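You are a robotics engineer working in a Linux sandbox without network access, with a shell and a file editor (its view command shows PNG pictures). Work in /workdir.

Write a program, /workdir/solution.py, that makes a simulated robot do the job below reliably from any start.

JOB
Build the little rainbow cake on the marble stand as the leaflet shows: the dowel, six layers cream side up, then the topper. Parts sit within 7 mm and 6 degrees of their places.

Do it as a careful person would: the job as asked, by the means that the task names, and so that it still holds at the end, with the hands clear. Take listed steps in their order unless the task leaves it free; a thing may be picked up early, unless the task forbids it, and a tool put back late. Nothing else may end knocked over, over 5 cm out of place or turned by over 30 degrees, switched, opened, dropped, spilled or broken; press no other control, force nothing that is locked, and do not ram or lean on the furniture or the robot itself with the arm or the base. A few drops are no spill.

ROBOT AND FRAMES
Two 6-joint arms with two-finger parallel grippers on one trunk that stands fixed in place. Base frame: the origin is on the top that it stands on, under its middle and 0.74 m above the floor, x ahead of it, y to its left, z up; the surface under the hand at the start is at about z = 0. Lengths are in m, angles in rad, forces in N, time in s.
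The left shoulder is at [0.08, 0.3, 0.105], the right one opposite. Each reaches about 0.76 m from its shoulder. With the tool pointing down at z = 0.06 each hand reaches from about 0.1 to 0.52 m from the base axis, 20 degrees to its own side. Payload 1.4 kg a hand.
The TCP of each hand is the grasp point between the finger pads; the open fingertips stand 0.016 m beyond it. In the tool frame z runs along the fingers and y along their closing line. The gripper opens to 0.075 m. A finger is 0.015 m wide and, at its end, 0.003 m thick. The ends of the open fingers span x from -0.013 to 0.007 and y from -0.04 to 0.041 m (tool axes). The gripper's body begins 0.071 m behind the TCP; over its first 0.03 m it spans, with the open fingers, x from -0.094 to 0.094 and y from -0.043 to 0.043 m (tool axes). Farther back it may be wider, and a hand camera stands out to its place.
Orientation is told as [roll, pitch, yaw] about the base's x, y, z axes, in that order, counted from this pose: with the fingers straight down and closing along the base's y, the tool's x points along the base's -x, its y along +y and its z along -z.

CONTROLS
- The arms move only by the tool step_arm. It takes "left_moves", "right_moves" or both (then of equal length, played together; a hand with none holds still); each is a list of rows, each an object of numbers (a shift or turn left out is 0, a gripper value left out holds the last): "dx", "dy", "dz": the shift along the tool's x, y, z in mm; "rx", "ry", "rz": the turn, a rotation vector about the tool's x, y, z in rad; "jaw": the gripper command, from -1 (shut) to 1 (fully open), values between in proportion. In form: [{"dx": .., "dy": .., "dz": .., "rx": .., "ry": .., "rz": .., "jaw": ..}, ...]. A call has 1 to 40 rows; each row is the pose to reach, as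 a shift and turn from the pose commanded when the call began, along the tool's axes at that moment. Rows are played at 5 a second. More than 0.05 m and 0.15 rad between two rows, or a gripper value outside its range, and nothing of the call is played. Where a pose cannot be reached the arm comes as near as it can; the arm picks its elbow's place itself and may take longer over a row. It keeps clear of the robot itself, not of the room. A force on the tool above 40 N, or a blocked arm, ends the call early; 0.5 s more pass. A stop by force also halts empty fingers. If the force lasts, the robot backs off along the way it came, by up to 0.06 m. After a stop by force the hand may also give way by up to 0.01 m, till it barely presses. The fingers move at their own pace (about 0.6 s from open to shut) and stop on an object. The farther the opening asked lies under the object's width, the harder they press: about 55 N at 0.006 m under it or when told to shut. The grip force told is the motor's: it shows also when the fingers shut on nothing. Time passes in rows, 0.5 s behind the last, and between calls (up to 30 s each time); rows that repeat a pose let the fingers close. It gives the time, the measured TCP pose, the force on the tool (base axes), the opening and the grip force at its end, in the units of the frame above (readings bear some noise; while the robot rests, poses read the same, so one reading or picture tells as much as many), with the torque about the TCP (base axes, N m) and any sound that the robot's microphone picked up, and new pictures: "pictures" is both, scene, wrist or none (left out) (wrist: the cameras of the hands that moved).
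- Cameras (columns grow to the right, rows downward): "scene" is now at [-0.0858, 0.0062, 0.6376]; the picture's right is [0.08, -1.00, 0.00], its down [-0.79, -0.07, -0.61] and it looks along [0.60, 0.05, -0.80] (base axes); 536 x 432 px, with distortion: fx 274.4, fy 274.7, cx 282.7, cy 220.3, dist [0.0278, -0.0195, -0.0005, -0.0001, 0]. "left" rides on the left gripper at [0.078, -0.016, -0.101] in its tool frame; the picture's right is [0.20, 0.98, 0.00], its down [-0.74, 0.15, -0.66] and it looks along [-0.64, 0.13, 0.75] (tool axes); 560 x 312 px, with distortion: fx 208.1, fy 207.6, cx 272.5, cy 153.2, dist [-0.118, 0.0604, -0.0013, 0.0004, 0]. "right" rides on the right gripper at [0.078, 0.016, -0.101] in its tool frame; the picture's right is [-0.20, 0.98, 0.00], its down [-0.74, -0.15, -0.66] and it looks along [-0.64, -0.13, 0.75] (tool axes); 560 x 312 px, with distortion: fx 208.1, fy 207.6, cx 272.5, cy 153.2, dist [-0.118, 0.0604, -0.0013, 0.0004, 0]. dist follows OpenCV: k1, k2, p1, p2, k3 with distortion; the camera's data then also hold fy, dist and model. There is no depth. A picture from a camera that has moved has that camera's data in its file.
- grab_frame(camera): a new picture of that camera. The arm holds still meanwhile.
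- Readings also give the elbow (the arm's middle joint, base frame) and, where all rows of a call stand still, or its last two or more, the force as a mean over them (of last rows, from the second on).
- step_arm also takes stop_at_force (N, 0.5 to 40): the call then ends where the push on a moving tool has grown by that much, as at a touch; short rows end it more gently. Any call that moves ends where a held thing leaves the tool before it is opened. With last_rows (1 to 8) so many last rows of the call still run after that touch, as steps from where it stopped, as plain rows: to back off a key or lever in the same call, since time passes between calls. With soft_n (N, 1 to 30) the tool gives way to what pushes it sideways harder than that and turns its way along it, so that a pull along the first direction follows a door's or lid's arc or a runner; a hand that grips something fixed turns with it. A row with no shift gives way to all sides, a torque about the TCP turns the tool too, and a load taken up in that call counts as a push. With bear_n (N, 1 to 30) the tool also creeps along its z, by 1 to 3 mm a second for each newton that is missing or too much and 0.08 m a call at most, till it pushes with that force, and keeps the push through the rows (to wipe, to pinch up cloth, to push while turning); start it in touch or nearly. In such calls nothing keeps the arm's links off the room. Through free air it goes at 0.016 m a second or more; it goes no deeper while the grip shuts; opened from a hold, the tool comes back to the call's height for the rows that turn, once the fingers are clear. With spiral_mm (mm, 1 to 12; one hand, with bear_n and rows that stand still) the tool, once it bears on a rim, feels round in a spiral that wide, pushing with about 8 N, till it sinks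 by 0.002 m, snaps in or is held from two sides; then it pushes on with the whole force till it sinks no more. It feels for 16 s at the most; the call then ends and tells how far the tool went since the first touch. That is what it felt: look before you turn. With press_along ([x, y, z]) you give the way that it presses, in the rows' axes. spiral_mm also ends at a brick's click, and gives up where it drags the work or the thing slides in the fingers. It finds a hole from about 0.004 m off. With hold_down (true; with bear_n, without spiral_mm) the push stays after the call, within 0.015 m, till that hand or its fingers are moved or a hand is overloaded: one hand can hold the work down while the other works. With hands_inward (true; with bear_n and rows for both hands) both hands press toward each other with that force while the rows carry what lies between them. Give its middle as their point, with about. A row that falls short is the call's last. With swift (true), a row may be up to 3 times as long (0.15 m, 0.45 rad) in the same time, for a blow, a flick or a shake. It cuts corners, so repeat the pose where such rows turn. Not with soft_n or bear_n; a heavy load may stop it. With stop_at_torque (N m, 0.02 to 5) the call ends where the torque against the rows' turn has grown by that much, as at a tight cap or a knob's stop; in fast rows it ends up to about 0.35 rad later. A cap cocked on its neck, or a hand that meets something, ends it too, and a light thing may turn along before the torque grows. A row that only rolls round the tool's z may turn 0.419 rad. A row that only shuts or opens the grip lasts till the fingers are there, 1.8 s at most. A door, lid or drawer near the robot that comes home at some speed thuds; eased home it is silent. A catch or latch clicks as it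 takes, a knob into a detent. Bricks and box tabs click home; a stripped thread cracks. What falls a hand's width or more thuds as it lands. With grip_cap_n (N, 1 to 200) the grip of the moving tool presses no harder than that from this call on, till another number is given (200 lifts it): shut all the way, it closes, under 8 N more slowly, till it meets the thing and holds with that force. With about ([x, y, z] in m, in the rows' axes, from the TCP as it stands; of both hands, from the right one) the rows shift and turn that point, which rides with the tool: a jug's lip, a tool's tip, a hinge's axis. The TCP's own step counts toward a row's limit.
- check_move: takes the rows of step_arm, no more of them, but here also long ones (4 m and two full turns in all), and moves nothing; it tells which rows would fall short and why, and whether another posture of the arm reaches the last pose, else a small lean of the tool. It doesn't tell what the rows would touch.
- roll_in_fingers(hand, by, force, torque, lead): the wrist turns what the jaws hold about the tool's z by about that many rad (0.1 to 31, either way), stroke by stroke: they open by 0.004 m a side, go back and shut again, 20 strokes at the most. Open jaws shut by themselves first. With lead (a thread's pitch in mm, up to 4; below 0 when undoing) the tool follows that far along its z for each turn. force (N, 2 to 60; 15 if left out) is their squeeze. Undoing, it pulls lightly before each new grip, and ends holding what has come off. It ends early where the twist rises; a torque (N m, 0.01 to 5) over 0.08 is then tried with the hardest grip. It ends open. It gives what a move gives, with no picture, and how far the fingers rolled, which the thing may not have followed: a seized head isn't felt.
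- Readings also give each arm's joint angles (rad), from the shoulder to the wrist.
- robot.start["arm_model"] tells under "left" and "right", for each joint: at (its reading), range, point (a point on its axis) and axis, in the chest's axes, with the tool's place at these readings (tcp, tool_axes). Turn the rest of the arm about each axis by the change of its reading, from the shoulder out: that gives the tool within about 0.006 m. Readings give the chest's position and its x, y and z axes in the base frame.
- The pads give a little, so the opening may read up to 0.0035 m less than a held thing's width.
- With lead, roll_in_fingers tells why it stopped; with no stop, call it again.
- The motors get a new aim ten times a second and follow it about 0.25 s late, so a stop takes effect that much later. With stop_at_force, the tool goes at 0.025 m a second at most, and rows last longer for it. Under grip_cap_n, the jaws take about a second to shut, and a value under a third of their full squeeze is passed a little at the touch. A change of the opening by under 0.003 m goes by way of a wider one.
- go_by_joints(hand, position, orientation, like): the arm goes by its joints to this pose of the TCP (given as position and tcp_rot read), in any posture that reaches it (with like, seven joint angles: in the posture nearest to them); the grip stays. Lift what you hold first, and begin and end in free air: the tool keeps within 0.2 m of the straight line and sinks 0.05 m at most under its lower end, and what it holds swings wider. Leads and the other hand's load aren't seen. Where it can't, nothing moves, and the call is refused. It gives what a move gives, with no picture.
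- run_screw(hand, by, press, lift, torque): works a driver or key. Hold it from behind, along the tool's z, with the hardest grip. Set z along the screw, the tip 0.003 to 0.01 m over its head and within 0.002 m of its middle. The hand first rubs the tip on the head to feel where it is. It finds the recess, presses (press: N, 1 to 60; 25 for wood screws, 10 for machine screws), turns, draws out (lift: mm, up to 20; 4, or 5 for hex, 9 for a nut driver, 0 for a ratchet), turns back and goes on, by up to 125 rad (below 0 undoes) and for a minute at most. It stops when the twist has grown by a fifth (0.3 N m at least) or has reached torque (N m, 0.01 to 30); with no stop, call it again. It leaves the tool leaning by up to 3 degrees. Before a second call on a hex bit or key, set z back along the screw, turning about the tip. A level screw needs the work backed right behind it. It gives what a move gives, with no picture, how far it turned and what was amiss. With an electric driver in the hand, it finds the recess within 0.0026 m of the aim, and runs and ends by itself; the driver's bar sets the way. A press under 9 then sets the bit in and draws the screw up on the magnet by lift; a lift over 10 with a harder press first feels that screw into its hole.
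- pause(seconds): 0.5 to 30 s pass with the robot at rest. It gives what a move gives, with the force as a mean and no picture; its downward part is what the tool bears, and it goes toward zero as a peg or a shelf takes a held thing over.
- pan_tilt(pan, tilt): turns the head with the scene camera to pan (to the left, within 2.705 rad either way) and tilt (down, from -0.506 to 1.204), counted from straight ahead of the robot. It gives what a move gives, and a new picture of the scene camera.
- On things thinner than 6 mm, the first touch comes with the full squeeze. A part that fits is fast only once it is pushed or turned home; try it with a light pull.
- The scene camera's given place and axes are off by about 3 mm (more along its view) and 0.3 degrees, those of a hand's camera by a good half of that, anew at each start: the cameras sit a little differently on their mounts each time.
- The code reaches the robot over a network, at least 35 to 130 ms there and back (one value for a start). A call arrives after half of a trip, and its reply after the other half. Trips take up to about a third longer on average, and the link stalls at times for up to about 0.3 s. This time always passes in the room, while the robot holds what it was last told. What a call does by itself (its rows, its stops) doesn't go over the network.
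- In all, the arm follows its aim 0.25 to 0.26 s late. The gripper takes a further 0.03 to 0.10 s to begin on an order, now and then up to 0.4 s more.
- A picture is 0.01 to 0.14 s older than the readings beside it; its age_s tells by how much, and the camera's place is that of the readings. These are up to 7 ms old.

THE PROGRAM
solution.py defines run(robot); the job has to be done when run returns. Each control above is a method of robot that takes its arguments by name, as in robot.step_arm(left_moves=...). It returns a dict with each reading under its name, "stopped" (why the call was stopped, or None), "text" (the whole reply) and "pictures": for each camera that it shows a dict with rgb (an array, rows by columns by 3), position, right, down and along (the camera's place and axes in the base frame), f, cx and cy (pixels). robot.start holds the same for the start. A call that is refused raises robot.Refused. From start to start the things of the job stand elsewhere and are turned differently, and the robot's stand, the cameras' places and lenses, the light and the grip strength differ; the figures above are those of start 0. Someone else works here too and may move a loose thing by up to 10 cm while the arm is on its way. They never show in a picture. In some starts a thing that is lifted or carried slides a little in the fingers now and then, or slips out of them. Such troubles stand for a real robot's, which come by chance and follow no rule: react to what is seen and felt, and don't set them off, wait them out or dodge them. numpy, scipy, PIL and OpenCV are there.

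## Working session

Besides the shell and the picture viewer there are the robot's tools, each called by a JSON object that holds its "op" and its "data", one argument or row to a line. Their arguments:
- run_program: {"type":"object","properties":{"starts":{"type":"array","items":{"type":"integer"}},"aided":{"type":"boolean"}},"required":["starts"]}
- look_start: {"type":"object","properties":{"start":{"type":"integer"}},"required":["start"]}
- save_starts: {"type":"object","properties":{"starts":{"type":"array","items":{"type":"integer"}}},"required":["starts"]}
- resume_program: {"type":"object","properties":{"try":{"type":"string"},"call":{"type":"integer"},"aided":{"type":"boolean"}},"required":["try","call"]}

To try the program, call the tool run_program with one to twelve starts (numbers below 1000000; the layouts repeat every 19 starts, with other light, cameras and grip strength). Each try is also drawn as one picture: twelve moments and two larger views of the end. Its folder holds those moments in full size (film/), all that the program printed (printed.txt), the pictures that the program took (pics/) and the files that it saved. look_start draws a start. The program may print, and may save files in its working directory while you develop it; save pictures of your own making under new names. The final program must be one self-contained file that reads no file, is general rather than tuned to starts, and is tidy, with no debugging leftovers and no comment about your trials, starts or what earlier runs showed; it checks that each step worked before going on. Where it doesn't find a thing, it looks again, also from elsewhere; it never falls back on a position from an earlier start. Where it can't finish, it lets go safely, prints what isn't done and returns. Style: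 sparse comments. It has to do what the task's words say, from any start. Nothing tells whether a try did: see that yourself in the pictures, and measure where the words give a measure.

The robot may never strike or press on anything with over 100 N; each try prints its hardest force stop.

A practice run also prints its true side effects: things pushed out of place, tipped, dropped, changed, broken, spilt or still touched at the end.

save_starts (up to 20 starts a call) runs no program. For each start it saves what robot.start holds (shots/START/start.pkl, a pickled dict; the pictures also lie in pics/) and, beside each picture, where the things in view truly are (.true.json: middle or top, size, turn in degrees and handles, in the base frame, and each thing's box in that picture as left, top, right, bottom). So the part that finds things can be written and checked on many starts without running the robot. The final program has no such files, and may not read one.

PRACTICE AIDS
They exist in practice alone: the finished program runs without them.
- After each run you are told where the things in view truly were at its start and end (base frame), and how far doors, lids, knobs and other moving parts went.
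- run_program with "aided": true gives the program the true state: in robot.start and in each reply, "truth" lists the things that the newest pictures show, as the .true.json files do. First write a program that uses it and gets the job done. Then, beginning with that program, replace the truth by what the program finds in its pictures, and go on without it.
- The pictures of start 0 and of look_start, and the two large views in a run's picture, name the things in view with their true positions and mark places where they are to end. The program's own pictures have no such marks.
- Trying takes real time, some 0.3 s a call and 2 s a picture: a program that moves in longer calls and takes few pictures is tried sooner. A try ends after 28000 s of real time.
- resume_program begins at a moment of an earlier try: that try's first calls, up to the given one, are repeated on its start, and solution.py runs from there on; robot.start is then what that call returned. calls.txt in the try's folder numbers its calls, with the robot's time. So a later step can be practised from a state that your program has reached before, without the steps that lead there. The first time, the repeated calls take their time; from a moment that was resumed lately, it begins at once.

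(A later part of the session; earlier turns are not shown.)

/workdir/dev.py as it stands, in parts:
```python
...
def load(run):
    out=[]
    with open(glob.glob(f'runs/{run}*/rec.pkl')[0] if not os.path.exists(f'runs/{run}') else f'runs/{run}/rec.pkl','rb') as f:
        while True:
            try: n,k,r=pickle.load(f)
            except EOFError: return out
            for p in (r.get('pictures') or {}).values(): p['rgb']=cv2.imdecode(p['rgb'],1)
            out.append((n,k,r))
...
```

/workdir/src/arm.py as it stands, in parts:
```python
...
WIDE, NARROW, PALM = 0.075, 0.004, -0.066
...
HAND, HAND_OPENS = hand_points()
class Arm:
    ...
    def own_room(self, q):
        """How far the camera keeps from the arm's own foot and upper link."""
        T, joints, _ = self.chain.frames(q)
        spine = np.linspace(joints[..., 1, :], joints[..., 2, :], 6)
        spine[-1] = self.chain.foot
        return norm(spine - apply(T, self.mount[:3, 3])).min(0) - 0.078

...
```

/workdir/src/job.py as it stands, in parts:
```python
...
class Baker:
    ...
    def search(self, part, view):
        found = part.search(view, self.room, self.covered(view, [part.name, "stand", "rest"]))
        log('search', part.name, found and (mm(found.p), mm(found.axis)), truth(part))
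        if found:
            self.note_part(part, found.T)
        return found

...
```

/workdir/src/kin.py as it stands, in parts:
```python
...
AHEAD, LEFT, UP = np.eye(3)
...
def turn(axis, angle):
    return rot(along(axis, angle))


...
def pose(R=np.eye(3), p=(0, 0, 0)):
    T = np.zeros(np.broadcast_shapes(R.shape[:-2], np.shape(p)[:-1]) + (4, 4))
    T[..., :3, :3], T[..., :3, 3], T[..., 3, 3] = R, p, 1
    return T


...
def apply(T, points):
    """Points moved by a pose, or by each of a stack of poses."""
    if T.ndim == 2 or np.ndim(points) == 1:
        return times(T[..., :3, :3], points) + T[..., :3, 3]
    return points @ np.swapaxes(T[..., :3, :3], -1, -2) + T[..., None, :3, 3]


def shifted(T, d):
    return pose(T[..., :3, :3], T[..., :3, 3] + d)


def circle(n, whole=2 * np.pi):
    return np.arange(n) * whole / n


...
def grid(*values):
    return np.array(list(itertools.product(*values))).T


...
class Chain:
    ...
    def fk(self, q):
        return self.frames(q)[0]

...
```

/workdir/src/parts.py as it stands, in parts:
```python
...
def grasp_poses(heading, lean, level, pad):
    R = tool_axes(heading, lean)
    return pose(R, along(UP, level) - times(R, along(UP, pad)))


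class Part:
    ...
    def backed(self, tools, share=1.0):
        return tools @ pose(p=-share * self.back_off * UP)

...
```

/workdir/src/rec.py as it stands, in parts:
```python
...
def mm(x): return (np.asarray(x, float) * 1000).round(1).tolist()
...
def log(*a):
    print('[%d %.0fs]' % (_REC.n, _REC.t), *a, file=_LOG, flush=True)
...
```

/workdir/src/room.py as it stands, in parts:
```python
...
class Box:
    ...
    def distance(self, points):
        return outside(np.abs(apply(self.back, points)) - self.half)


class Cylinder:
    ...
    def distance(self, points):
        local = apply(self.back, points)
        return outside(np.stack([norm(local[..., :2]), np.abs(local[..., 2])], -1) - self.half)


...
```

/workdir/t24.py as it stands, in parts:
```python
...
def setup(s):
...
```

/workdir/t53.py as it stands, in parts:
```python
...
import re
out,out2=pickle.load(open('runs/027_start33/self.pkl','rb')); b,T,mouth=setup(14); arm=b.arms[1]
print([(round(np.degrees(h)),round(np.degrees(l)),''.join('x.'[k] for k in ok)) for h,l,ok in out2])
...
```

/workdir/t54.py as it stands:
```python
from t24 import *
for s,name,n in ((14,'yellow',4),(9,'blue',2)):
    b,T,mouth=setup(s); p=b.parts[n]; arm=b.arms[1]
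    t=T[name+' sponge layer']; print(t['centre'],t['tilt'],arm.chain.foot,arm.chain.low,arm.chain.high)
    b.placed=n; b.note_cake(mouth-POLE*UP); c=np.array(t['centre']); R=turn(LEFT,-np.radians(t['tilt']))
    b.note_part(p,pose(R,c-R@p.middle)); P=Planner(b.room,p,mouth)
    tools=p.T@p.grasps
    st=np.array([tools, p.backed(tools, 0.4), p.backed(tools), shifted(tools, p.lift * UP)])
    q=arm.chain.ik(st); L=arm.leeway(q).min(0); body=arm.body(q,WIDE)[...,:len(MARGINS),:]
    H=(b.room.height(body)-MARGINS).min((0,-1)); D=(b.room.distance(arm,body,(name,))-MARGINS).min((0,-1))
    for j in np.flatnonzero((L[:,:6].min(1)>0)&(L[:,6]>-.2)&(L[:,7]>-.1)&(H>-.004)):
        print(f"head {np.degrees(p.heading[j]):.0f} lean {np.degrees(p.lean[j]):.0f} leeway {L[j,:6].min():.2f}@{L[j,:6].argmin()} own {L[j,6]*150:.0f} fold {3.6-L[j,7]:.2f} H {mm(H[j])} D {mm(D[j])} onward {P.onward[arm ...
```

```bash
cd /workdir && sed -i 's/L=arm.leeway(q).min(0);/L=np.c_[arm.leeway(q).min(0)[:,:6],arm.own_room(q).min(0)\/.15,(3.6-q[...,2]-q[...,3]).min(0)];/' t54.py && python3 t54.py | cut -c1-170
```

```text
[0.149, -0.231, 0.013] 10 [ 0.06   -0.2999  0.0641] [-2.5831 -1.5359  0.0349 -1.5359  0.0349 -2.0595] [3.0194 2.0595 3.0543 1.5359 3.1067 2.0595]
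head 0 lean -45 leeway 0.10@3 own 16 fold 3.56 H 2.1 D -4.9 onward 6.4 [0.3  0.25 2.27 1.21 1.4  0.25]
head 0 lean -39 leeway 0.14@3 own 13 fold 3.56 H 5.0 D 2.0 onward 6.4 [0.31 0.14 2.32 1.17 1.42 0.28]
head 0 lean -33 leeway 0.18@3 own 11 fold 3.56 H 7.6 D 8.5 onward 6.4 [0.34 0.03 2.37 1.13 1.44 0.31]
head 0 lean -27 leeway 0.21@3 own 9 fold 3.57 H 8.0 D 15.5 onward 6.5 [ 0.36 -0.09  2.42  1.09  1.47  0.35]
head 0 lean -21 leeway 0.24@3 own 8 fold 3.58 H 8.5 D 22.5 onward 6.6 [ 0.39 -0.21  2.47  1.06  1.5   0.39]
head 0 lean -15 leeway 0.26@3 own 4 fold 3.60 H 9.1 D 29.5 onward 7.1 [ 0.44 -0.33  2.52  1.03  1.53  0.43]
head 0 lean -9 leeway 0.23@2 own 1 fold 3.63 H 9.5 D 35.0 onward inf [ 0.49 -0.45  2.57  1.01  1.58  0.49]
head 0 lean -3 leeway 0.19@2 own 0 fold 3.67 H 8.9 D 40.6 onward inf [ 0.56 -0.57  2.61  1.    1.64  0.55]
head 15 lean -45 leeway 0.08@3 own 11 fold 3.54 H 0.9 D 3.8 onward 6.4 [0.46 0.29 2.22 1.24 1.49 0.19]
head 15 lean -39 leeway 0.12@3 own 8 fold 3.54 H 4.2 D 8.5 onward 6.4 [0.47 0.18 2.28 1.19 1.5  0.21]
head 15 lean -33 leeway 0.16@3 own 3 fold 3.54 H 5.8 D 13.7 onward 6.4 [0.49 0.07 2.33 1.15 1.52 0.23]
head 15 lean -27 leeway 0.20@3 own -0 fold 3.55 H 6.2 D 19.5 onward 6.5 [ 0.51 -0.04  2.38  1.1   1.54  0.25]
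head 15 lean -21 leeway 0.23@3 own -3 fold 3.56 H 6.7 D 24.6 onward 6.6 [ 0.53 -0.16  2.44  1.07  1.56  0.28]
head 15 lean -15 leeway 0.26@3 own -10 fold 3.57 H 7.3 D 29.2 onward 7.1 [ 0.56 -0.28  2.49  1.03  1.59  0.31]
head 15 lean -9 leeway 0.25@2 own -16 fold 3.60 H 7.8 D 34.0 onward inf [ 0.6  -0.41  2.55  1.01  1.62  0.34]
head 15 lean -3 leeway 0.20@2 own -19 fold 3.64 H 7.2 D 38.8 onward inf [ 0.65 -0.53  2.6   0.99  1.66  0.38]
head 15 lean 3 leeway 0.15@2 own -20 fold 3.69 H 6.6 D 42.7 onward inf [ 0.71 -0.66  2.65  0.98  1.71  0.43]
head 30 lean -45 leeway 0.06@3 own 5 fold 3.53 H -1.1 D -14.1 onward 6.4 [0.62 0.33 2.19 1.26 1.58 0.14]
head 30 lean -39 leeway 0.11@3 own 2 fold 3.53 H 3.6 D -5.2 onward 6.4 [0.63 0.22 2.25 1.21 1.59 0.14]
head 30 lean -33 leeway 0.15@3 own -5 fold 3.53 H 3.4 D -3.2 onward 6.4 [0.64 0.11 2.3  1.16 1.6  0.15]
head 30 lean -27 leeway 0.19@3 own -10 fold 3.54 H 3.5 D 6.9 onward 6.5 [ 0.66 -0.01  2.36  1.12  1.61  0.16]
head 30 lean -21 leeway 0.23@3 own -14 fold 3.55 H 3.9 D 18.7 onward 6.6 [ 0.67 -0.13  2.42  1.07  1.62  0.17]
head 30 lean -15 leeway 0.26@3 own -23 fold 3.56 H 4.3 D 30.5 onward 7.1 [ 0.69 -0.25  2.48  1.04  1.64  0.18]
head 45 lean -39 leeway 0.10@3 own -4 fold 3.53 H 2.3 D -11.2 onward 6.4 [0.79 0.24 2.24 1.22 1.67 0.07]
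head 45 lean -33 leeway 0.14@3 own -12 fold 3.53 H 2.6 D -8.9 onward 6.4 [0.8  0.13 2.3  1.17 1.67 0.07]
head 45 lean -27 leeway 0.19@3 own -18 fold 3.54 H 2.9 D 0.9 onward 6.5 [0.8  0.02 2.35 1.12 1.68 0.07]
head 45 lean -21 leeway 0.22@3 own -24 fold 3.55 H 3.4 D 13.6 onward 6.6 [ 0.81 -0.1   2.41  1.08  1.68  0.06]
head 60 lean -39 leeway 0.10@3 own -10 fold 3.54 H 1.2 D -8.8 onward 6.4 [0.94 0.26 2.25 1.22 1.75 0.  ]
head 60 lean -33 leeway 0.14@3 own -18 fold 3.54 H 1.4 D -1.2 onward 6.4 [ 0.95  0.15  2.31  1.17  1.75 -0.01]
head 60 lean -27 leeway 0.18@3 own -25 fold 3.55 H 1.7 D 5.6 onward 6.5 [ 0.95  0.03  2.36  1.12  1.74 -0.03]
head 75 lean -39 leeway 0.11@3 own -15 fold 3.56 H 0.4 D -9.8 onward 6.4 [ 1.1   0.27  2.28  1.2   1.83 -0.07]
head 75 lean -33 leeway 0.15@3 own -22 fold 3.56 H 0.6 D -7.3 onward 6.4 [ 1.1   0.15  2.33  1.16  1.82 -0.1 ]
head 75 lean -27 leeway 0.19@3 own -27 fold 3.57 H 0.9 D 4.4 onward 6.5 [ 1.09  0.03  2.39  1.11  1.81 -0.13]
head 90 lean -39 leeway 0.13@3 own -18 fold 3.59 H -1.1 D -10.7 onward 6.4 [ 1.26  0.26  2.32  1.18  1.9  -0.14]
head 90 lean -33 leeway 0.16@3 own -22 fold 3.60 H 0.3 D -5.9 onward 6.4 [ 1.25  0.14  2.38  1.14  1.89 -0.18]
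head 90 lean -27 leeway 0.20@3 own -25 fold 3.60 H 0.5 D 1.4 onward 6.5 [ 1.24  0.02  2.43  1.1   1.87 -0.23]
head 90 lean -21 leeway 0.23@3 own -26 fold 3.61 H 0.9 D 13.6 onward 6.6 [ 1.22 -0.1   2.48  1.07  1.85 -0.27]
head 90 lean -15 leeway 0.25@3 own -29 fold 3.62 H 1.3 D 26.3 onward 7.1 [ 1.2  -0.23  2.53  1.04  1.82 -0.32]
head 90 lean -9 leeway 0.23@2 own -29 fold 3.65 H 1.8 D 39.0 onward inf [ 1.17 -0.37  2.57  1.01  1.79 -0.38]
head 90 lean -3 leeway 0.18@2 own -27 fold 3.68 H 2.4 D 51.4 onward inf [ 1.12 -0.5   2.62  1.    1.75 -0.44]
head 105 lean -33 leeway 0.18@3 own -20 fold 3.64 H 0.4 D 6.3 onward 6.4 [ 1.4   0.12  2.44  1.11  1.95 -0.27]
head 105 lean -27 leeway 0.21@3 own -20 fold 3.64 H 0.6 D 18.1 onward 6.5 [ 1.39 -0.    2.48  1.08  1.92 -0.33]
head 105 lean -21 leeway 0.23@3 own -20 fold 3.65 H 0.9 D 24.6 onward 6.6 [ 1.36 -0.13  2.53  1.06  1.9  -0.39]
head 105 lean -15 leeway 0.23@2 own -18 fold 3.66 H 1.3 D 33.8 onward 7.1 [ 1.33 -0.27  2.57  1.03  1.86 -0.46]
head 105 lean -9 leeway 0.19@2 own -14 fold 3.69 H 1.8 D 44.2 onward inf [ 1.28 -0.4   2.61  1.02  1.82 -0.53]
head 120 lean -33 leeway 0.20@3 own -16 fold 3.69 H 1.0 D -10.9 onward 6.4 [ 1.56  0.09  2.51  1.09  2.   -0.37]
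head 120 lean -27 leeway 0.22@3 own -14 fold 3.70 H 1.2 D 7.0 onward 6.5 [ 1.54 -0.04  2.55  1.06  1.97 -0.43]
head 315 lean -39 leeway 0.21@3 own 23 fold 3.69 H 2.3 D -1.4 onward 6.4 [-0.19 -0.04  2.54  1.07  1.18  0.46]
head 330 lean -45 leeway 0.17@3 own 20 fold 3.63 H -0.8 D -12.8 onward 6.4 [-0.04  0.15  2.41  1.13  1.23  0.35]
head 330 lean -39 leeway 0.19@3 own 21 fold 3.63 H 3.0 D -1.5 onward 6.4 [-0.02  0.03  2.45  1.1   1.26  0.4 ]
head 330 lean -33 leeway 0.22@3 own 24 fold 3.64 H 3.1 D 10.7 onward 6.4 [ 0.01 -0.1   2.5   1.08  1.29  0.46]
head 330 lean -27 leeway 0.23@3 own 26 fold 3.65 H 3.4 D 22.9 onward 6.5 [ 0.06 -0.22  2.54  1.05  1.33  0.53]
head 330 lean -21 leeway 0.23@2 own 30 fold 3.66 H 3.7 D 34.7 onward 6.6 [ 0.11 -0.34  2.57  1.04  1.38  0.61]
head 330 lean -15 leeway 0.20@2 own 31 fold 3.69 H 4.3 D 45.5 onward 7.1 [ 0.18 -0.46  2.6   1.03  1.43  0.69]
head 345 lean -45 leeway 0.14@3 own 19 fold 3.59 H 0.9 D -11.4 onward 6.4 [0.13 0.2  2.33 1.17 1.32 0.3 ]
head 345 lean -39 leeway 0.17@3 own 18 fold 3.59 H 4.2 D 1.3 onward 6.4 [0.15 0.09 2.38 1.14 1.34 0.34]
head 345 lean -33 leeway 0.20@3 own 18 fold 3.60 H 5.8 D 11.4 onward 6.4 [ 0.18 -0.03  2.43  1.1   1.37  0.39]
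head 345 lean -27 leeway 0.23@3 own 19 fold 3.60 H 6.2 D 20.0 onward 6.5 [ 0.21 -0.15  2.47  1.07  1.4   0.44]
head 345 lean -21 leeway 0.25@3 own 19 fold 3.61 H 6.7 D 27.4 onward 6.6 [ 0.25 -0.27  2.52  1.05  1.44  0.5 ]
head 345 lean -15 leeway 0.24@2 own 18 fold 3.63 H 7.3 D 34.5 onward 7.1 [ 0.31 -0.39  2.56  1.03  1.48  0.56]
head 345 lean -9 leeway 0.20@2 own 18 fold 3.67 H 7.5 D 41.6 onward inf [ 0.38 -0.51  2.6   1.02  1.54  0.64]
head 345 lean -3 leeway 0.17@2 own 19 fold 3.70 H 7.2 D 48.3 onward inf [ 0.47 -0.62  2.63  1.01  1.61  0.73]
[0.156, -0.229, 0.013] 11 [ 0.0599 -0.3001  0.064 ] [-2.5831 -1.5359  0.0349 -1.5359  0.0349 -2.0595] [3.0194 2.0595 3.0543 1.5359 3.1067 2.0595]
head 0 lean -51 leeway 0.06@3 own 19 fold 3.53 H -3.4 D 15.3 onward 6.5 [0.29 0.36 2.19 1.26 1.39 0.22]
head 0 lean -45 leeway 0.10@3 own 20 fold 3.53 H 1.1 D 17.8 onward 6.3 [0.3  0.26 2.25 1.21 1.41 0.25]
head 0 lean -39 leeway 0.15@3 own 17 fold 3.53 H 2.7 D 22.8 onward 6.3 [0.32 0.15 2.3  1.16 1.42 0.28]
head 0 lean -33 leeway 0.19@3 own 14 fold 3.53 H 4.3 D 27.9 onward 6.4 [0.34 0.03 2.35 1.12 1.45 0.31]
head 0 lean -27 leeway 0.22@3 own 12 fold 3.54 H 5.9 D 33.9 onward 6.4 [ 0.36 -0.08  2.4   1.08  1.47  0.35]
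head 0 lean -21 leeway 0.25@3 own 10 fold 3.55 H 7.6 D 38.9 onward 6.6 [ 0.4  -0.2   2.46  1.04  1.5   0.39]
head 0 lean -15 leeway 0.28@3 own 5 fold 3.57 H 8.1 D 44.2 onward 7.2 [ 0.44 -0.32  2.51  1.01  1.54  0.44]
head 0 lean -9 leeway 0.24@2 own 1 fold 3.60 H 7.6 D 49.8 onward inf [ 0.49 -0.44  2.56  0.99  1.59  0.49]
head 0 lean -3 leeway 0.20@2 own -0 fold 3.64 H 7.3 D 54.5 onward inf [ 0.55 -0.55  2.6   0.97  1.64  0.55]
head 0 lean 3 leeway 0.15@2 own -0 fold 3.69 H 7.1 D 59.0 onward inf [ 0.64 -0.67  2.65  0.97  1.72  0.62]
head 15 lean -45 leeway 0.08@3 own 14 fold 3.51 H 0.1 D 15.0 onward 6.3 [0.46 0.3  2.2  1.24 1.5  0.19]
head 15 lean -39 leeway 0.12@3 own 11 fold 3.51 H 1.7 D 20.5 onward 6.3 [0.47 0.19 2.25 1.19 1.51 0.21]
head 15 lean -33 leeway 0.17@3 own 7 fold 3.51 H 1.7 D 23.6 onward 6.4 [0.49 0.08 2.31 1.14 1.53 0.23]
head 15 lean -27 leeway 0.21@3 own 3 fold 3.52 H 1.9 D 30.1 onward 6.4 [ 0.51 -0.03  2.37  1.1   1.55  0.26]
head 15 lean -21 leeway 0.24@3 own -1 fold 3.53 H 2.4 D 39.0 onward 6.6 [ 0.53 -0.15  2.42  1.06  1.57  0.28]
head 15 lean -15 leeway 0.28@3 own -9 fold 3.54 H 3.0 D 49.1 onward 7.2 [ 0.56 -0.27  2.48  1.02  1.59  0.31]
head 15 lean -9 leeway 0.27@2 own -16 fold 3.58 H 3.7 D 55.7 onward inf [ 0.6  -0.39  2.53  0.99  1.63  0.34]
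head 15 lean -3 leeway 0.21@2 own -20 fold 3.62 H 4.4 D 58.8 onward inf [ 0.64 -0.52  2.59  0.96  1.67  0.38]
head 15 lean 3 leeway 0.16@2 own -22 fold 3.66 H 5.2 D 61.9 onward inf [ 0.7  -0.64  2.64  0.95  1.72  0.42]
head 30 lean -45 leeway 0.06@3 own 9 fold 3.50 H -0.8 D -7.5 onward 6.3 [0.62 0.33 2.17 1.26 1.59 0.14]
head 30 lean -39 leeway 0.11@3 own 6 fold 3.50 H 2.9 D 2.1 onward 6.3 [0.63 0.23 2.23 1.21 1.6  0.14]
head 30 lean -33 leeway 0.15@3 own -1 fold 3.51 H 3.2 D 8.6 onward 6.4 [0.64 0.12 2.28 1.16 1.61 0.15]
head 30 lean -27 leeway 0.20@3 own -6 fold 3.51 H 3.6 D 17.0 onward 6.4 [0.65 0.   2.34 1.11 1.62 0.16]
head 30 lean -21 leeway 0.24@3 own -11 fold 3.52 H 4.1 D 28.1 onward 6.6 [ 0.67 -0.11  2.4   1.07  1.63  0.17]
head 30 lean -15 leeway 0.27@3 own -22 fold 3.53 H 4.7 D 40.1 onward 7.2 [ 0.69 -0.23  2.46  1.02  1.65  0.18]
head 45 lean -45 leeway 0.05@3 own 3 fold 3.51 H -3.5 D -9.0 onward 6.3 [0.77 0.36 2.16 1.27 1.68 0.08]
head 45 lean -39 leeway 0.10@3 own 0 fold 3.51 H 1.8 D 0.6 onward 6.3 [0.78 0.25 2.22 1.22 1.68 0.07]
head 45 lean -33 leeway 0.15@3 own -7 fold 3.51 H 2.1 D 13.1 onward 6.4 [0.79 0.14 2.28 1.17 1.69 0.07]
head 45 lean -27 leeway 0.19@3 own -14 fold 3.51 H 2.5 D 19.5 onward 6.4 [0.8  0.03 2.34 1.12 1.69 0.06]
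head 45 lean -21 leeway 0.23@3 own -19 fold 3.52 H 3.0 D 29.9 onward 6.6 [ 0.8  -0.09  2.4   1.07  1.7   0.06]
head 60 lean -39 leeway 0.10@3 own -5 fold 3.52 H 0.6 D 3.2 onward 6.3 [0.93 0.27 2.23 1.22 1.77 0.  ]
head 60 lean -33 leeway 0.15@3 own -12 fold 3.52 H 0.8 D 14.6 onward 6.4 [ 0.94  0.16  2.29  1.16  1.77 -0.02]
head 60 lean -27 leeway 0.19@3 own -19 fold 3.52 H 1.2 D 22.0 onward 6.4 [ 0.94  0.04  2.35  1.11  1.76 -0.04]
head 60 lean -21 leeway 0.23@3 own -25 fold 3.53 H 1.6 D 32.6 onward 6.6 [ 0.94 -0.08  2.41  1.07  1.76 -0.05]
head 75 lean -39 leeway 0.11@3 own -9 fold 3.54 H -0.2 D -1.3 onward 6.3 [ 1.08  0.28  2.26  1.2   1.85 -0.07]
head 75 lean -33 leeway 0.15@3 own -16 fold 3.54 H -0.0 D 7.7 onward 6.4 [ 1.08  0.16  2.32  1.15  1.84 -0.1 ]
head 75 lean -27 leeway 0.20@3 own -21 fold 3.55 H 0.3 D 16.0 onward 6.4 [ 1.08  0.04  2.37  1.11  1.83 -0.14]
head 75 lean -21 leeway 0.23@3 own -25 fold 3.55 H 0.7 D 27.4 onward 6.6 [ 1.07 -0.08  2.43  1.06  1.82 -0.17]
head 75 lean -15 leeway 0.26@3 own -30 fold 3.57 H 1.1 D 39.8 onward 7.2 [ 1.06 -0.2   2.49  1.02  1.8  -0.21]
head 90 lean -39 leeway 0.13@3 own -12 fold 3.57 H -1.9 D 11.6 onward 6.3 [ 1.24  0.27  2.31  1.18  1.92 -0.15]
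head 90 lean -33 leeway 0.17@3 own -16 fold 3.58 H -0.4 D 18.3 onward 6.4 [ 1.23  0.15  2.36  1.13  1.91 -0.19]
head 90 lean -27 leeway 0.21@3 own -19 fold 3.58 H -0.1 D 23.1 onward 6.4 [ 1.22  0.03  2.42  1.09  1.89 -0.24]
head 90 lean -21 leeway 0.24@3 own -20 fold 3.59 H 0.2 D 31.8 onward 6.6 [ 1.2  -0.09  2.47  1.05  1.87 -0.29]
head 90 lean -15 leeway 0.26@3 own -23 fold 3.60 H 0.6 D 42.4 onward 7.2 [ 1.18 -0.22  2.52  1.02  1.84 -0.34]
head 90 lean -9 leeway 0.23@2 own -23 fold 3.63 H 1.2 D 53.8 onward inf [ 1.15 -0.35  2.57  0.99  1.81 -0.4 ]
head 90 lean -3 leeway 0.19@2 own -21 fold 3.66 H 1.8 D 65.6 onward inf [ 1.1  -0.49  2.61  0.98  1.77 -0.46]
head 90 lean 3 leeway 0.14@2 own -19 fold 3.69 H 1.8 D 77.4 onward inf [ 1.04 -0.62  2.66  0.97  1.71 -0.54]
head 105 lean -33 leeway 0.19@3 own -14 fold 3.62 H -0.2 D 9.1 onward 6.4 [ 1.38  0.13  2.43  1.11  1.97 -0.29]
head 105 lean -27 leeway 0.22@3 own -13 fold 3.62 H -0.0 D 25.2 onward 6.4 [ 1.36  0.01  2.47  1.07  1.95 -0.34]
head 105 lean -21 leeway 0.24@3 own -14 fold 3.63 H 0.3 D 44.4 onward 6.6 [ 1.34 -0.12  2.52  1.04  1.92 -0.41]
head 105 lean -15 leeway 0.24@2 own -12 fold 3.64 H 0.7 D 56.0 onward 7.2 [ 1.3  -0.25  2.56  1.02  1.88 -0.48]
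head 105 lean -9 leeway 0.20@2 own -8 fold 3.67 H 1.2 D 63.2 onward inf [ 1.25 -0.39  2.6   1.    1.84 -0.55]
head 105 lean -3 leeway 0.16@2 own -2 fold 3.70 H 1.7 D 70.4 onward inf [ 1.19 -0.52  2.64  0.99  1.78 -0.64]
head 120 lean -33 leeway 0.21@3 own -10 fold 3.67 H 0.2 D -6.3 onward 6.4 [ 1.53  0.1   2.5   1.07  2.03 -0.38]
head 120 lean -27 leeway 0.23@3 own -9 fold 3.68 H 0.6 D 9.8 onward 6.4 [ 1.51 -0.03  2.54  1.05  2.   -0.45]
head 120 lean -21 leeway 0.22@2 own -5 fold 3.69 H 0.9 D 32.7 onward 6.6 [ 1.47 -0.17  2.58  1.03  1.96 -0.53]
head 315 lean -45 leeway 0.20@3 own 23 fold 3.66 H -3.5 D -15.4 onward 6.3 [-0.21  0.09  2.48  1.08  1.14  0.41]
head 315 lean -39 leeway 0.23@3 own 26 fold 3.66 H 1.9 D -2.7 onward 6.3 [-0.18 -0.04  2.52  1.06  1.17  0.48]
head 315 lean -33 leeway 0.24@2 own 29 fold 3.67 H 2.1 D 9.7 onward 6.4 [-0.14 -0.17  2.56  1.04  1.21  0.55]
head 315 lean -27 leeway 0.21@2 own 34 fold 3.68 H 2.5 D 21.9 onward 6.4 [-0.09 -0.29  2.59  1.02  1.26  0.64]
head 330 lean -45 leeway 0.17@3 own 24 fold 3.60 H -1.5 D -14.0 onward 6.3 [-0.03  0.15  2.39  1.13  1.23  0.36]
head 330 lean -39 leeway 0.20@3 own 24 fold 3.61 H 2.8 D -1.3 onward 6.3 [-0.01  0.03  2.44  1.09  1.25  0.41]
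head 330 lean -33 leeway 0.23@3 own 26 fold 3.61 H 3.2 D 11.2 onward 6.4 [ 0.03 -0.09  2.48  1.06  1.29  0.48]
head 330 lean -27 leeway 0.25@3 own 29 fold 3.62 H 3.6 D 23.3 onward 6.4 [ 0.07 -0.21  2.52  1.04  1.33  0.54]
head 330 lean -21 leeway 0.24@2 own 31 fold 3.63 H 4.1 D 34.8 onward 6.6 [ 0.12 -0.33  2.56  1.02  1.38  0.62]
head 330 lean -15 leeway 0.21@2 own 31 fold 3.66 H 4.7 D 46.0 onward 7.2 [ 0.19 -0.45  2.59  1.01  1.44  0.7 ]
head 330 lean -9 leeway 0.17@2 own 33 fold 3.69 H 5.3 D 55.2 onward inf [ 0.28 -0.56  2.63  1.    1.51  0.8 ]
head 345 lean -45 leeway 0.14@3 own 23 fold 3.56 H 0.1 D -0.5 onward 6.3 [0.14 0.21 2.31 1.17 1.31 0.3 ]
head 345 lean -39 leeway 0.17@3 own 21 fold 3.56 H 2.8 D 6.9 onward 6.3 [0.16 0.09 2.36 1.13 1.34 0.35]
head 345 lean -33 leeway 0.21@3 own 20 fold 3.57 H 2.3 D 17.5 onward 6.4 [ 0.18 -0.02  2.41  1.09  1.37  0.4 ]
head 345 lean -27 leeway 0.24@3 own 21 fold 3.57 H 2.2 D 26.3 onward 6.4 [ 0.22 -0.14  2.46  1.06  1.4   0.45]
head 345 lean -21 leeway 0.26@3 own 21 fold 3.58 H 2.5 D 34.3 onward 6.6 [ 0.26 -0.26  2.5   1.03  1.44  0.5 ]
head 345 lean -15 leeway 0.25@2 own 19 fold 3.61 H 3.0 D 42.0 onward 7.2 [ 0.31 -0.38  2.55  1.01  1.49  0.57]
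head 345 lean -9 leeway 0.21@2 own 18 fold 3.64 H 3.7 D 48.7 onward inf [ 0.38 -0.49  2.59  0.99  1.55  0.64]
head 345 lean -3 leeway 0.17@2 own 18 fold 3.67 H 4.4 D 55.5 onward inf [ 0.47 -0.6   2.63  0.99  1.62  0.73]
```

```bash
cd /workdir && cat > t55.py <<'E'
from t24 import *
import re,collections
out,out2=pickle.load(open('runs/027_start33/self.pkl','rb')); b,T,mouth=setup(14); arm=b.arms[1]
D=[o for o in out if 'every' in o[2] or ('meet' in o[2] and re.search(r'6 \(row',o[2]))]
q=np.array([o[1] for o in D]); bad=np.array(['meet' in o[2] for o in D]); own=arm.own_room(q)
print(collections.Counter(re.sub(r'[-\d.]+','#',o[2])[:230] for o in D).most_common(4))
im=np.full((700,1400,3),255,np.uint8)
for qq,bb,oo in zip(q,bad,own):
    col=(0,0,255) if bb else (0,160,0)
    if oo>0.012: cv2.circle(im,(int((qq[2]-1.9)*600),int(700-(qq[3]-.5)*600)),3,col,-1)
    cv2.circle(im,(700+int((qq[2]+qq[3]-3.1)*750),int(350-(qq[5])*160)),3,col,-1 if oo>.012 else 1)
cv2.imwrite('v/a.png',im)
E
python3 t55.py
```

```text
[('every row is in reach', 311), ("right hand would fall short: row # (row #: the arm would meet the robot's body; short by # m and # rad; no clear posture reaches the last pose from here; it does with the tool turned by [#, #, #] rad about the base axes)", 90), ("right hand would fall short: row #, # (row #: the arm would meet the robot's body; short by # m and # rad; no clear posture reaches the last pose from here)", 43), ("right hand would fall short: row # (row #: the arm would meet the robot's body; short by # m and # rad; no clear posture reaches the last pose from here)", 35)]
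```

View /workdir/v/a.png

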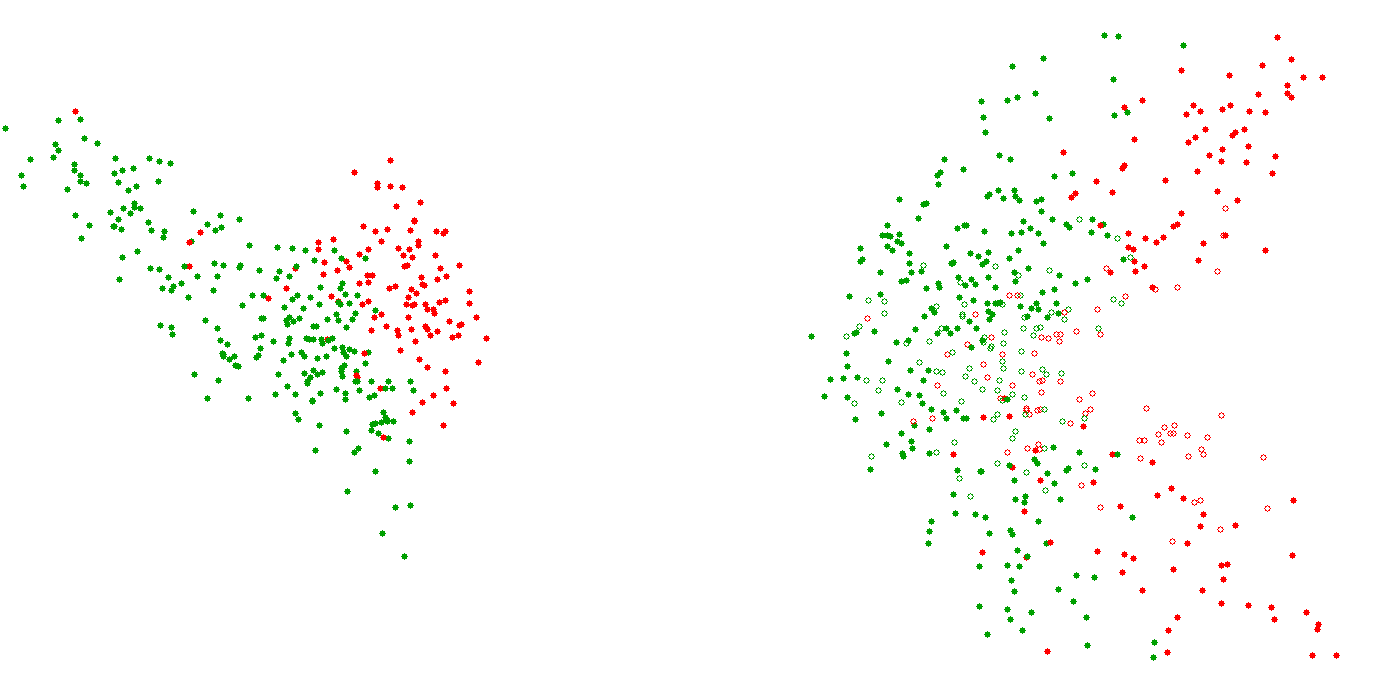

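```bash
cd /workdir && cat >> t55.py <<'E'
for op in (WIDE,NARROW):
  Tt=arm.chain.fk(q); pts=apply(Tt,HAND+op*HAND_OPENS); res=[]
  for hx,hy,hz in grid((.02,.036,.044,.05),(.04,.06,.08,.1,.11,.12),(.005,.02,.04,.05,.06,.08)).T:
    d=Box(pose(p=arm.chain.foot*[1,1,0]),np.array([hx,hy,hz])).distance(pts).min(-1)
    o=np.argsort(d); err=np.cumsum(~bad[o])+(bad.sum()-np.cumsum(bad[o])); res.append((int(err.min()),float(hx),float(hy),float(hz),mm(d[o][err.argmin()])))
  print(sorted(res)[:5])
d=Box(pose(p=arm.chain.foot*[1,1,0]),np.array([.044,.11,.05])).distance(apply(Tt,HAND+WIDE*HAND_OPENS)).min(-1)
for lo in np.arange(-.012,.02,.002): i=(d>=lo)&(d<lo+.002); print(mm(lo),bad[i].sum(),i.sum())
print([(mm(x),mm(y),round(s,2)) for x,y,s in zip(d[bad&(d>.004)],own[bad&(d>.004)],(q[:,2]+q[:,3])[bad&(d>.004)])])
print('good: own',mm(np.sort(own[~bad])[:10]),'fold',np.sort((q[:,2]+q[:,3])[~bad])[-10:])
E
python3 t55.py | tail -n +2 | cut -c1-600
```

```text
[(63, 0.02, 0.06, 0.05, 44.2), (63, 0.02, 0.06, 0.06, 44.0), (64, 0.02, 0.06, 0.04, 44.3), (65, 0.02, 0.06, 0.02, 46.1), (67, 0.02, 0.06, 0.08, 39.9)]
[(82, 0.036, 0.08, 0.08, 35.9), (82, 0.044, 0.08, 0.08, 29.3), (83, 0.02, 0.06, 0.08, 51.4), (83, 0.036, 0.06, 0.05, 54.8), (83, 0.036, 0.06, 0.08, 36.3)]
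-12.0 4 4
-10.0 10 10
-8.0 16 16
-6.0 10 12
-4.0 7 11
-2.0 6 11
0.0 9 16
2.0 8 12
4.0 7 10
6.0 12 19
8.0 4 8
10.0 5 10
12.0 4 8
14.0 3 8
16.0 5 11
18.0 2 10
[(11.8, -20.4, np.float64(3.61)), (6.2, 72.4, np.float64(3.83)), (4.8, 62.7, np.float64(3.87)), (33.8, -24.6, np.float64(3.77)), (30.5, -20.8, np.float64(3.67)), (4.1, 47.8, np.float64(3.85)), (32.9, -21.5, np.float64(3.55)), (4.4, 26.9, np.float64(3.65)), (71.6, -14.8, np.float64(3.42)), (12.7, -2.8, np.float64(3.69)), (10.1, 30.9, np.float64(3.86)), (5.4, 21.5, np.float64(3.51)), (22.0, 90.5, np.float64(3.75)), (16.6, 52.4, np.float64(3.44)), (22.3, 70.9, np.float64(3.68)), (16.3, 13.2, np.float64(3.67)), (7.9, -16.4, np.float64(3.71)), (7.3, 13.0, np.float64(3.7)), (7.5, 55.6, np.float64(3.
good: own [-22.0, -20.5, -18.8, -18.1, -16.3, -15.6, -15.5, -15.2, -15.0, -14.8] fold [3.6564 3.6585 3.6622 3.6648 3.67   3.6743 3.6763 3.7053 3.7066 3.7446]
```

```bash
cd /workdir && cat > t56.py <<'E'
from t24 import *
import re,collections
out,out2=pickle.load(open('runs/027_start33/self.pkl','rb')); b,T,mouth=setup(14); arm=b.arms[1]
D=[o for o in out if 'every' in o[2] or ('meet' in o[2] and re.search(r'6 \(row',o[2]))]
q=np.array([o[1] for o in D]); bad=np.array(['meet' in o[2] for o in D]); own=arm.own_room(q)
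Tt=shifted(arm.chain.fk(q),-arm.chain.foot*[1,1,0])
C=grid(np.arange(-.07,.11,.015),np.arange(-.06,.061,.015),np.arange(-.16,.021,.015)).T
pts=apply(Tt,C)
solids={f'box{hx,hy,hz}':Box(np.eye(4),np.array([hx,hy,hz])) for hx,hy,hz in [(.036,.1,.005),(.036,.1,.02),(.036,.1,.04),(.036,.036,.04),(.036,.036,.064),(0,.1,0),(0,.07,.02)]}
solids.update({f'cyl{h}':Cylinder(np.eye(4),0.0,h) for h in (.02,.04,.064,.09)})
Dd={k:s.distance(pts) for k,s in solids.items()}
left=bad.copy()
for it in range(7):
    best=(0,)
    for k,d in Dd.items():
        thr=np.sort(d[~bad],0)[0]; n=(d[left]<thr).sum(0); j=n.argmax()
        if n[j]>best[0]: best=(n[j],k,j,thr[j])
    n,k,j,t=best; left&=~(Dd[k][:,j]<t); print(n,k,mm(C[j]),mm(t),'left',left.sum())
    if not left.any(): break
E
python3 t56.py
```

```text
89 cyl0.09 [-40.0, 0.0, -70.0] 129.3 left 98
32 box(0, 0.07, 0.02) [-40.0, 15.0, -25.0] 89.5 left 66
13 box(0.036, 0.036, 0.064) [-25.0, -30.0, -40.0] 62.0 left 53
11 cyl0.09 [95.0, 30.0, -55.0] 58.9 left 42
8 cyl0.04 [20.0, 60.0, -25.0] 65.6 left 34
6 cyl0.064 [95.0, 0.0, -10.0] 37.3 left 28
5 cyl0.02 [95.0, 15.0, -85.0] 97.1 left 23
```

```bash
cd /workdir && cat >> t56.py <<'E'
sh=np.array([[float(x) for x in re.search(r'short by ([\d.]+) m and ([\d.]+)',o[2]).groups()] if bb else [0,0] for o,bb in zip(D,bad)])
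rows=[re.search(r'row ([\d, ]+)\(row (\d)',o[2]).groups() if bb else None for o,bb in zip(D,bad)]
print(collections.Counter(rows))
print(np.percentile(sh[bad],[0,5,25,50,75,100],axis=0).T)
from scipy.optimize import minimize
y=np.where(bad,1,-1)
def model(x,Tt):
    c=x[:12].reshape(4,3); r=x[12:16]
    P=apply(Tt,np.vstack([c,c*[1,-1,1]])); rr=np.r_[r,r]
    d=np.minimum(Box(np.eye(4),np.abs(x[16:19])).distance(P),Cylinder(np.eye(4),abs(x[19]),abs(x[20])).distance(P))-rr
    return -0.002*np.log(np.exp(-d/0.002).sum(-1))
rng=np.random.default_rng(0); R=[]
for k in range(6):
    x0=np.r_[[0,.04,.0, -.03,.04,-.04, -.05,.02,-.07, .08,.01,-.1],[.02,.03,.04,.04],.036,.1,.02,.04,.07]+rng.normal(0,.005,21)*(k>0)
    r=minimize(lambda x:np.logaddexp(0,y*model(x/100,Tt)/0.002).sum()+((x-x0*100)**2).sum()*.05,x0*100,method='BFGS',options=dict(maxiter=150))
    print(round(r.fun),((model(r.x/100,Tt)<0)!=bad).sum(),(r.x*10).round().astype(int).tolist())
E
python3 t56.py | tail -9
```

```text
Counter({None: 311, ('6 ', '6'): 128, ('5, 6 ', '5'): 57, ('4, 5, 6 ', '4'): 2})
[[0.002 0.004 0.01  0.018 0.025 0.049]
 [0.    0.017 0.052 0.105 0.192 5.707]]
158 41 [-26, 11, -41, -30, 40, -40, -50, 20, -70, 112, 13, -89, 86, 30, 40, 2, 0, 95, 41, 38, 157]
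111 34 [6, 46, 4, -11, 47, -70, -39, 11, -27, 87, 2, -100, -6, 14, 27, -6, 47, 120, 66, 72, 154]
142 34 [-34, 1, -23, -54, 46, -57, -1, 65, -81, 98, -13, -92, 77, 33, 17, 1, 9, 104, 31, 52, 142]
147 41 [-11, 23, -33, -22, 47, -37, -102, 66, 0, 115, 0, -86, 80, 27, 42, 21, 0, 75, 46, 27, 128]
153 39 [-20, 17, -39, -24, 36, -32, -84, 90, -59, 111, 13, -87, 78, 27, 15, 2, 0, 95, 41, 38, 156]
154 39 [-11, 22, -32, -42, 41, -41, -77, 40, -63, 108, 0, -88, 79, 34, 68, 23, 0, 75, 44, 29, 127]
```

```bash
cd /workdir && cat > t57.py <<'E'
from t24 import *
import re,collections
out,out2=pickle.load(open('runs/027_start33/self.pkl','rb')); b,T,mouth=setup(14); arm=b.arms[1]
D=[o for o in out if 'every' in o[2] or ('meet' in o[2] and re.search(r'6 \(row',o[2]))]
q=np.array([o[1] for o in D]); bad=np.array(['meet' in o[2] for o in D]); own=arm.own_room(q)
Tt=shifted(arm.chain.fk(q),-arm.chain.foot*[1,1,0]); P=apply(Tt,HAND+WIDE*HAND_OPENS); res=[]
nf=(HAND_OPENS[:,1]!=0).sum()
for hx,hy,hz in grid((.036,.044,.05),(.1,.11,.12),(.04,.05,.06)).T:
  db=Box(np.eye(4),np.array([hx,hy,hz])).distance(P).min(-1)
  for r,h,ox in grid((.05,.056,.062,.068,.074),(.1,.13,.16),(-.008,0,.008)).T:
    d=np.minimum(db,Cylinder(pose(p=ox*AHEAD),r,h).distance(P).min(-1)); res.append((int(((d<0)!=bad).sum()),int(((d>0)&bad).sum()),mm([hx,hy,hz,r,h,ox])))
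for r in sorted(res)[:4]: print(r)
hx,hy,hz,r,h,ox=np.array(sorted(res)[0][2])/1e3
db=Box(np.eye(4),np.array([hx,hy,hz])).distance(P); dc=Cylinder(pose(p=ox*AHEAD),r,h).distance(P); d=np.minimum(db,dc).min(-1)
for lo in np.arange(-.012,.03,.003): i=(d>=lo)&(d<lo+.003); print(mm(lo),bad[i].sum(),i.sum(),end=' | ')
print()
for i in np.flatnonzero(bad&(d>.006)): print(mm(d[i]),mm(own[i]),q[i].round(2),re.search(r'short by ([\d.]+) m and ([\d.]+)',D[i][2]).groups(),D[i][2][29:80])
p=b.parts[4]; R=turn(LEFT,-.17); T=pose(R,np.array([.149,-.231,.013])-R@p.middle)
for hd in (345,0,15,30,45,60):
  o=[]
  for ln in (-45,-39,-33,-27,-21):
    tool=T@grasp_poses(np.radians(hd),np.radians(ln),.011,.0097); P1=apply(shifted(np.array([tool,p.backed(tool),shifted(tool,.03*UP)]),-arm.chain.foot*[1,1,0]),HAND+WIDE*HAND_OPENS)
    o.append((mm(Box(np.eye(4),np.array([hx,hy,hz])).distance(P1).min()),mm(Cylinder(pose(p=ox*AHEAD),r,h).distance(P1).min())))
  print(hd,o)
E
python3 t57.py
```

```text
(48, 17, [44.0, 110.0, 60.0, 56.0, 130.0, 8.0])
(48, 21, [36.0, 120.0, 50.0, 62.0, 100.0, 8.0])
(48, 23, [36.0, 110.0, 60.0, 56.0, 130.0, 8.0])
(48, 24, [36.0, 120.0, 50.0, 74.0, 100.0, -8.0])
-12.0 13 15 | -9.0 21 23 | -6.0 18 26 | -3.0 11 20 | -0.0 7 27 | 3.0 3 15 | 6.0 1 22 | 9.0 2 16 | 12.0 2 18 | 15.0 1 26 | 18.0 0 17 | 21.0 0 17 | 24.0 0 21 | 27.0 0 8 | 
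10.5 -21.5 [ 0.36 -0.17  2.42  1.13  1.67 -0.38] ('0.026', '0.192') row 6 (row 6: the arm would meet the robot's body; 
8.3 -14.8 [ 0.31 -0.26  2.37  1.05  1.57 -0.22] ('0.013', '0.07') row 6 (row 6: the arm would meet the robot's body; 
16.6 52.4 [ 1.77  0.24  2.22  1.22  2.04 -0.66] ('0.02', '0.227') row 6 (row 6: the arm would meet the robot's body; 
14.8 -28.4 [ 0.17  0.03  2.36  1.2   1.67 -0.2 ] ('0.013', '0.087') row 6 (row 6: the arm would meet the robot's body; 
10.9 -15.0 [ 0.39 -0.13  2.35  1.08  1.58 -0.03] ('0.013', '0.07') row 6 (row 6: the arm would meet the robot's body; 
31.0 119.1 [ 0.86 -0.35  2.38  1.19  1.34 -1.88] ('0.042', '4.59') row 6 (row 6: the arm would meet the robot's body; 
14.7 -17.0 [-0.21 -0.21  2.37  1.12  1.56  0.08] ('0.004', '0.017') row 6 (row 6: the arm would meet the robot's body; 
345 [(25.8, 13.7), (26.0, 13.9), (26.3, 8.2), (26.6, 1.4), (27.1, -2.4)]
0 [(35.7, 21.2), (35.9, 20.6), (36.2, 12.9), (36.6, 2.9), (37.1, -2.6)]
15 [(25.8, 30.8), (26.0, 23.2), (26.3, 17.3), (26.6, 7.3), (27.1, -1.1)]
30 [(17.1, 39.2), (17.3, 27.7), (17.6, 18.8), (17.9, 10.9), (18.3, 1.5)]
45 [(10.3, 42.3), (10.5, 29.7), (10.7, 18.6), (10.6, 10.1), (7.6, 1.8)]
60 [(5.8, 35.3), (4.6, 27.2), (2.7, 15.5), (-0.3, 9.0), (-4.5, 2.9)]
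```

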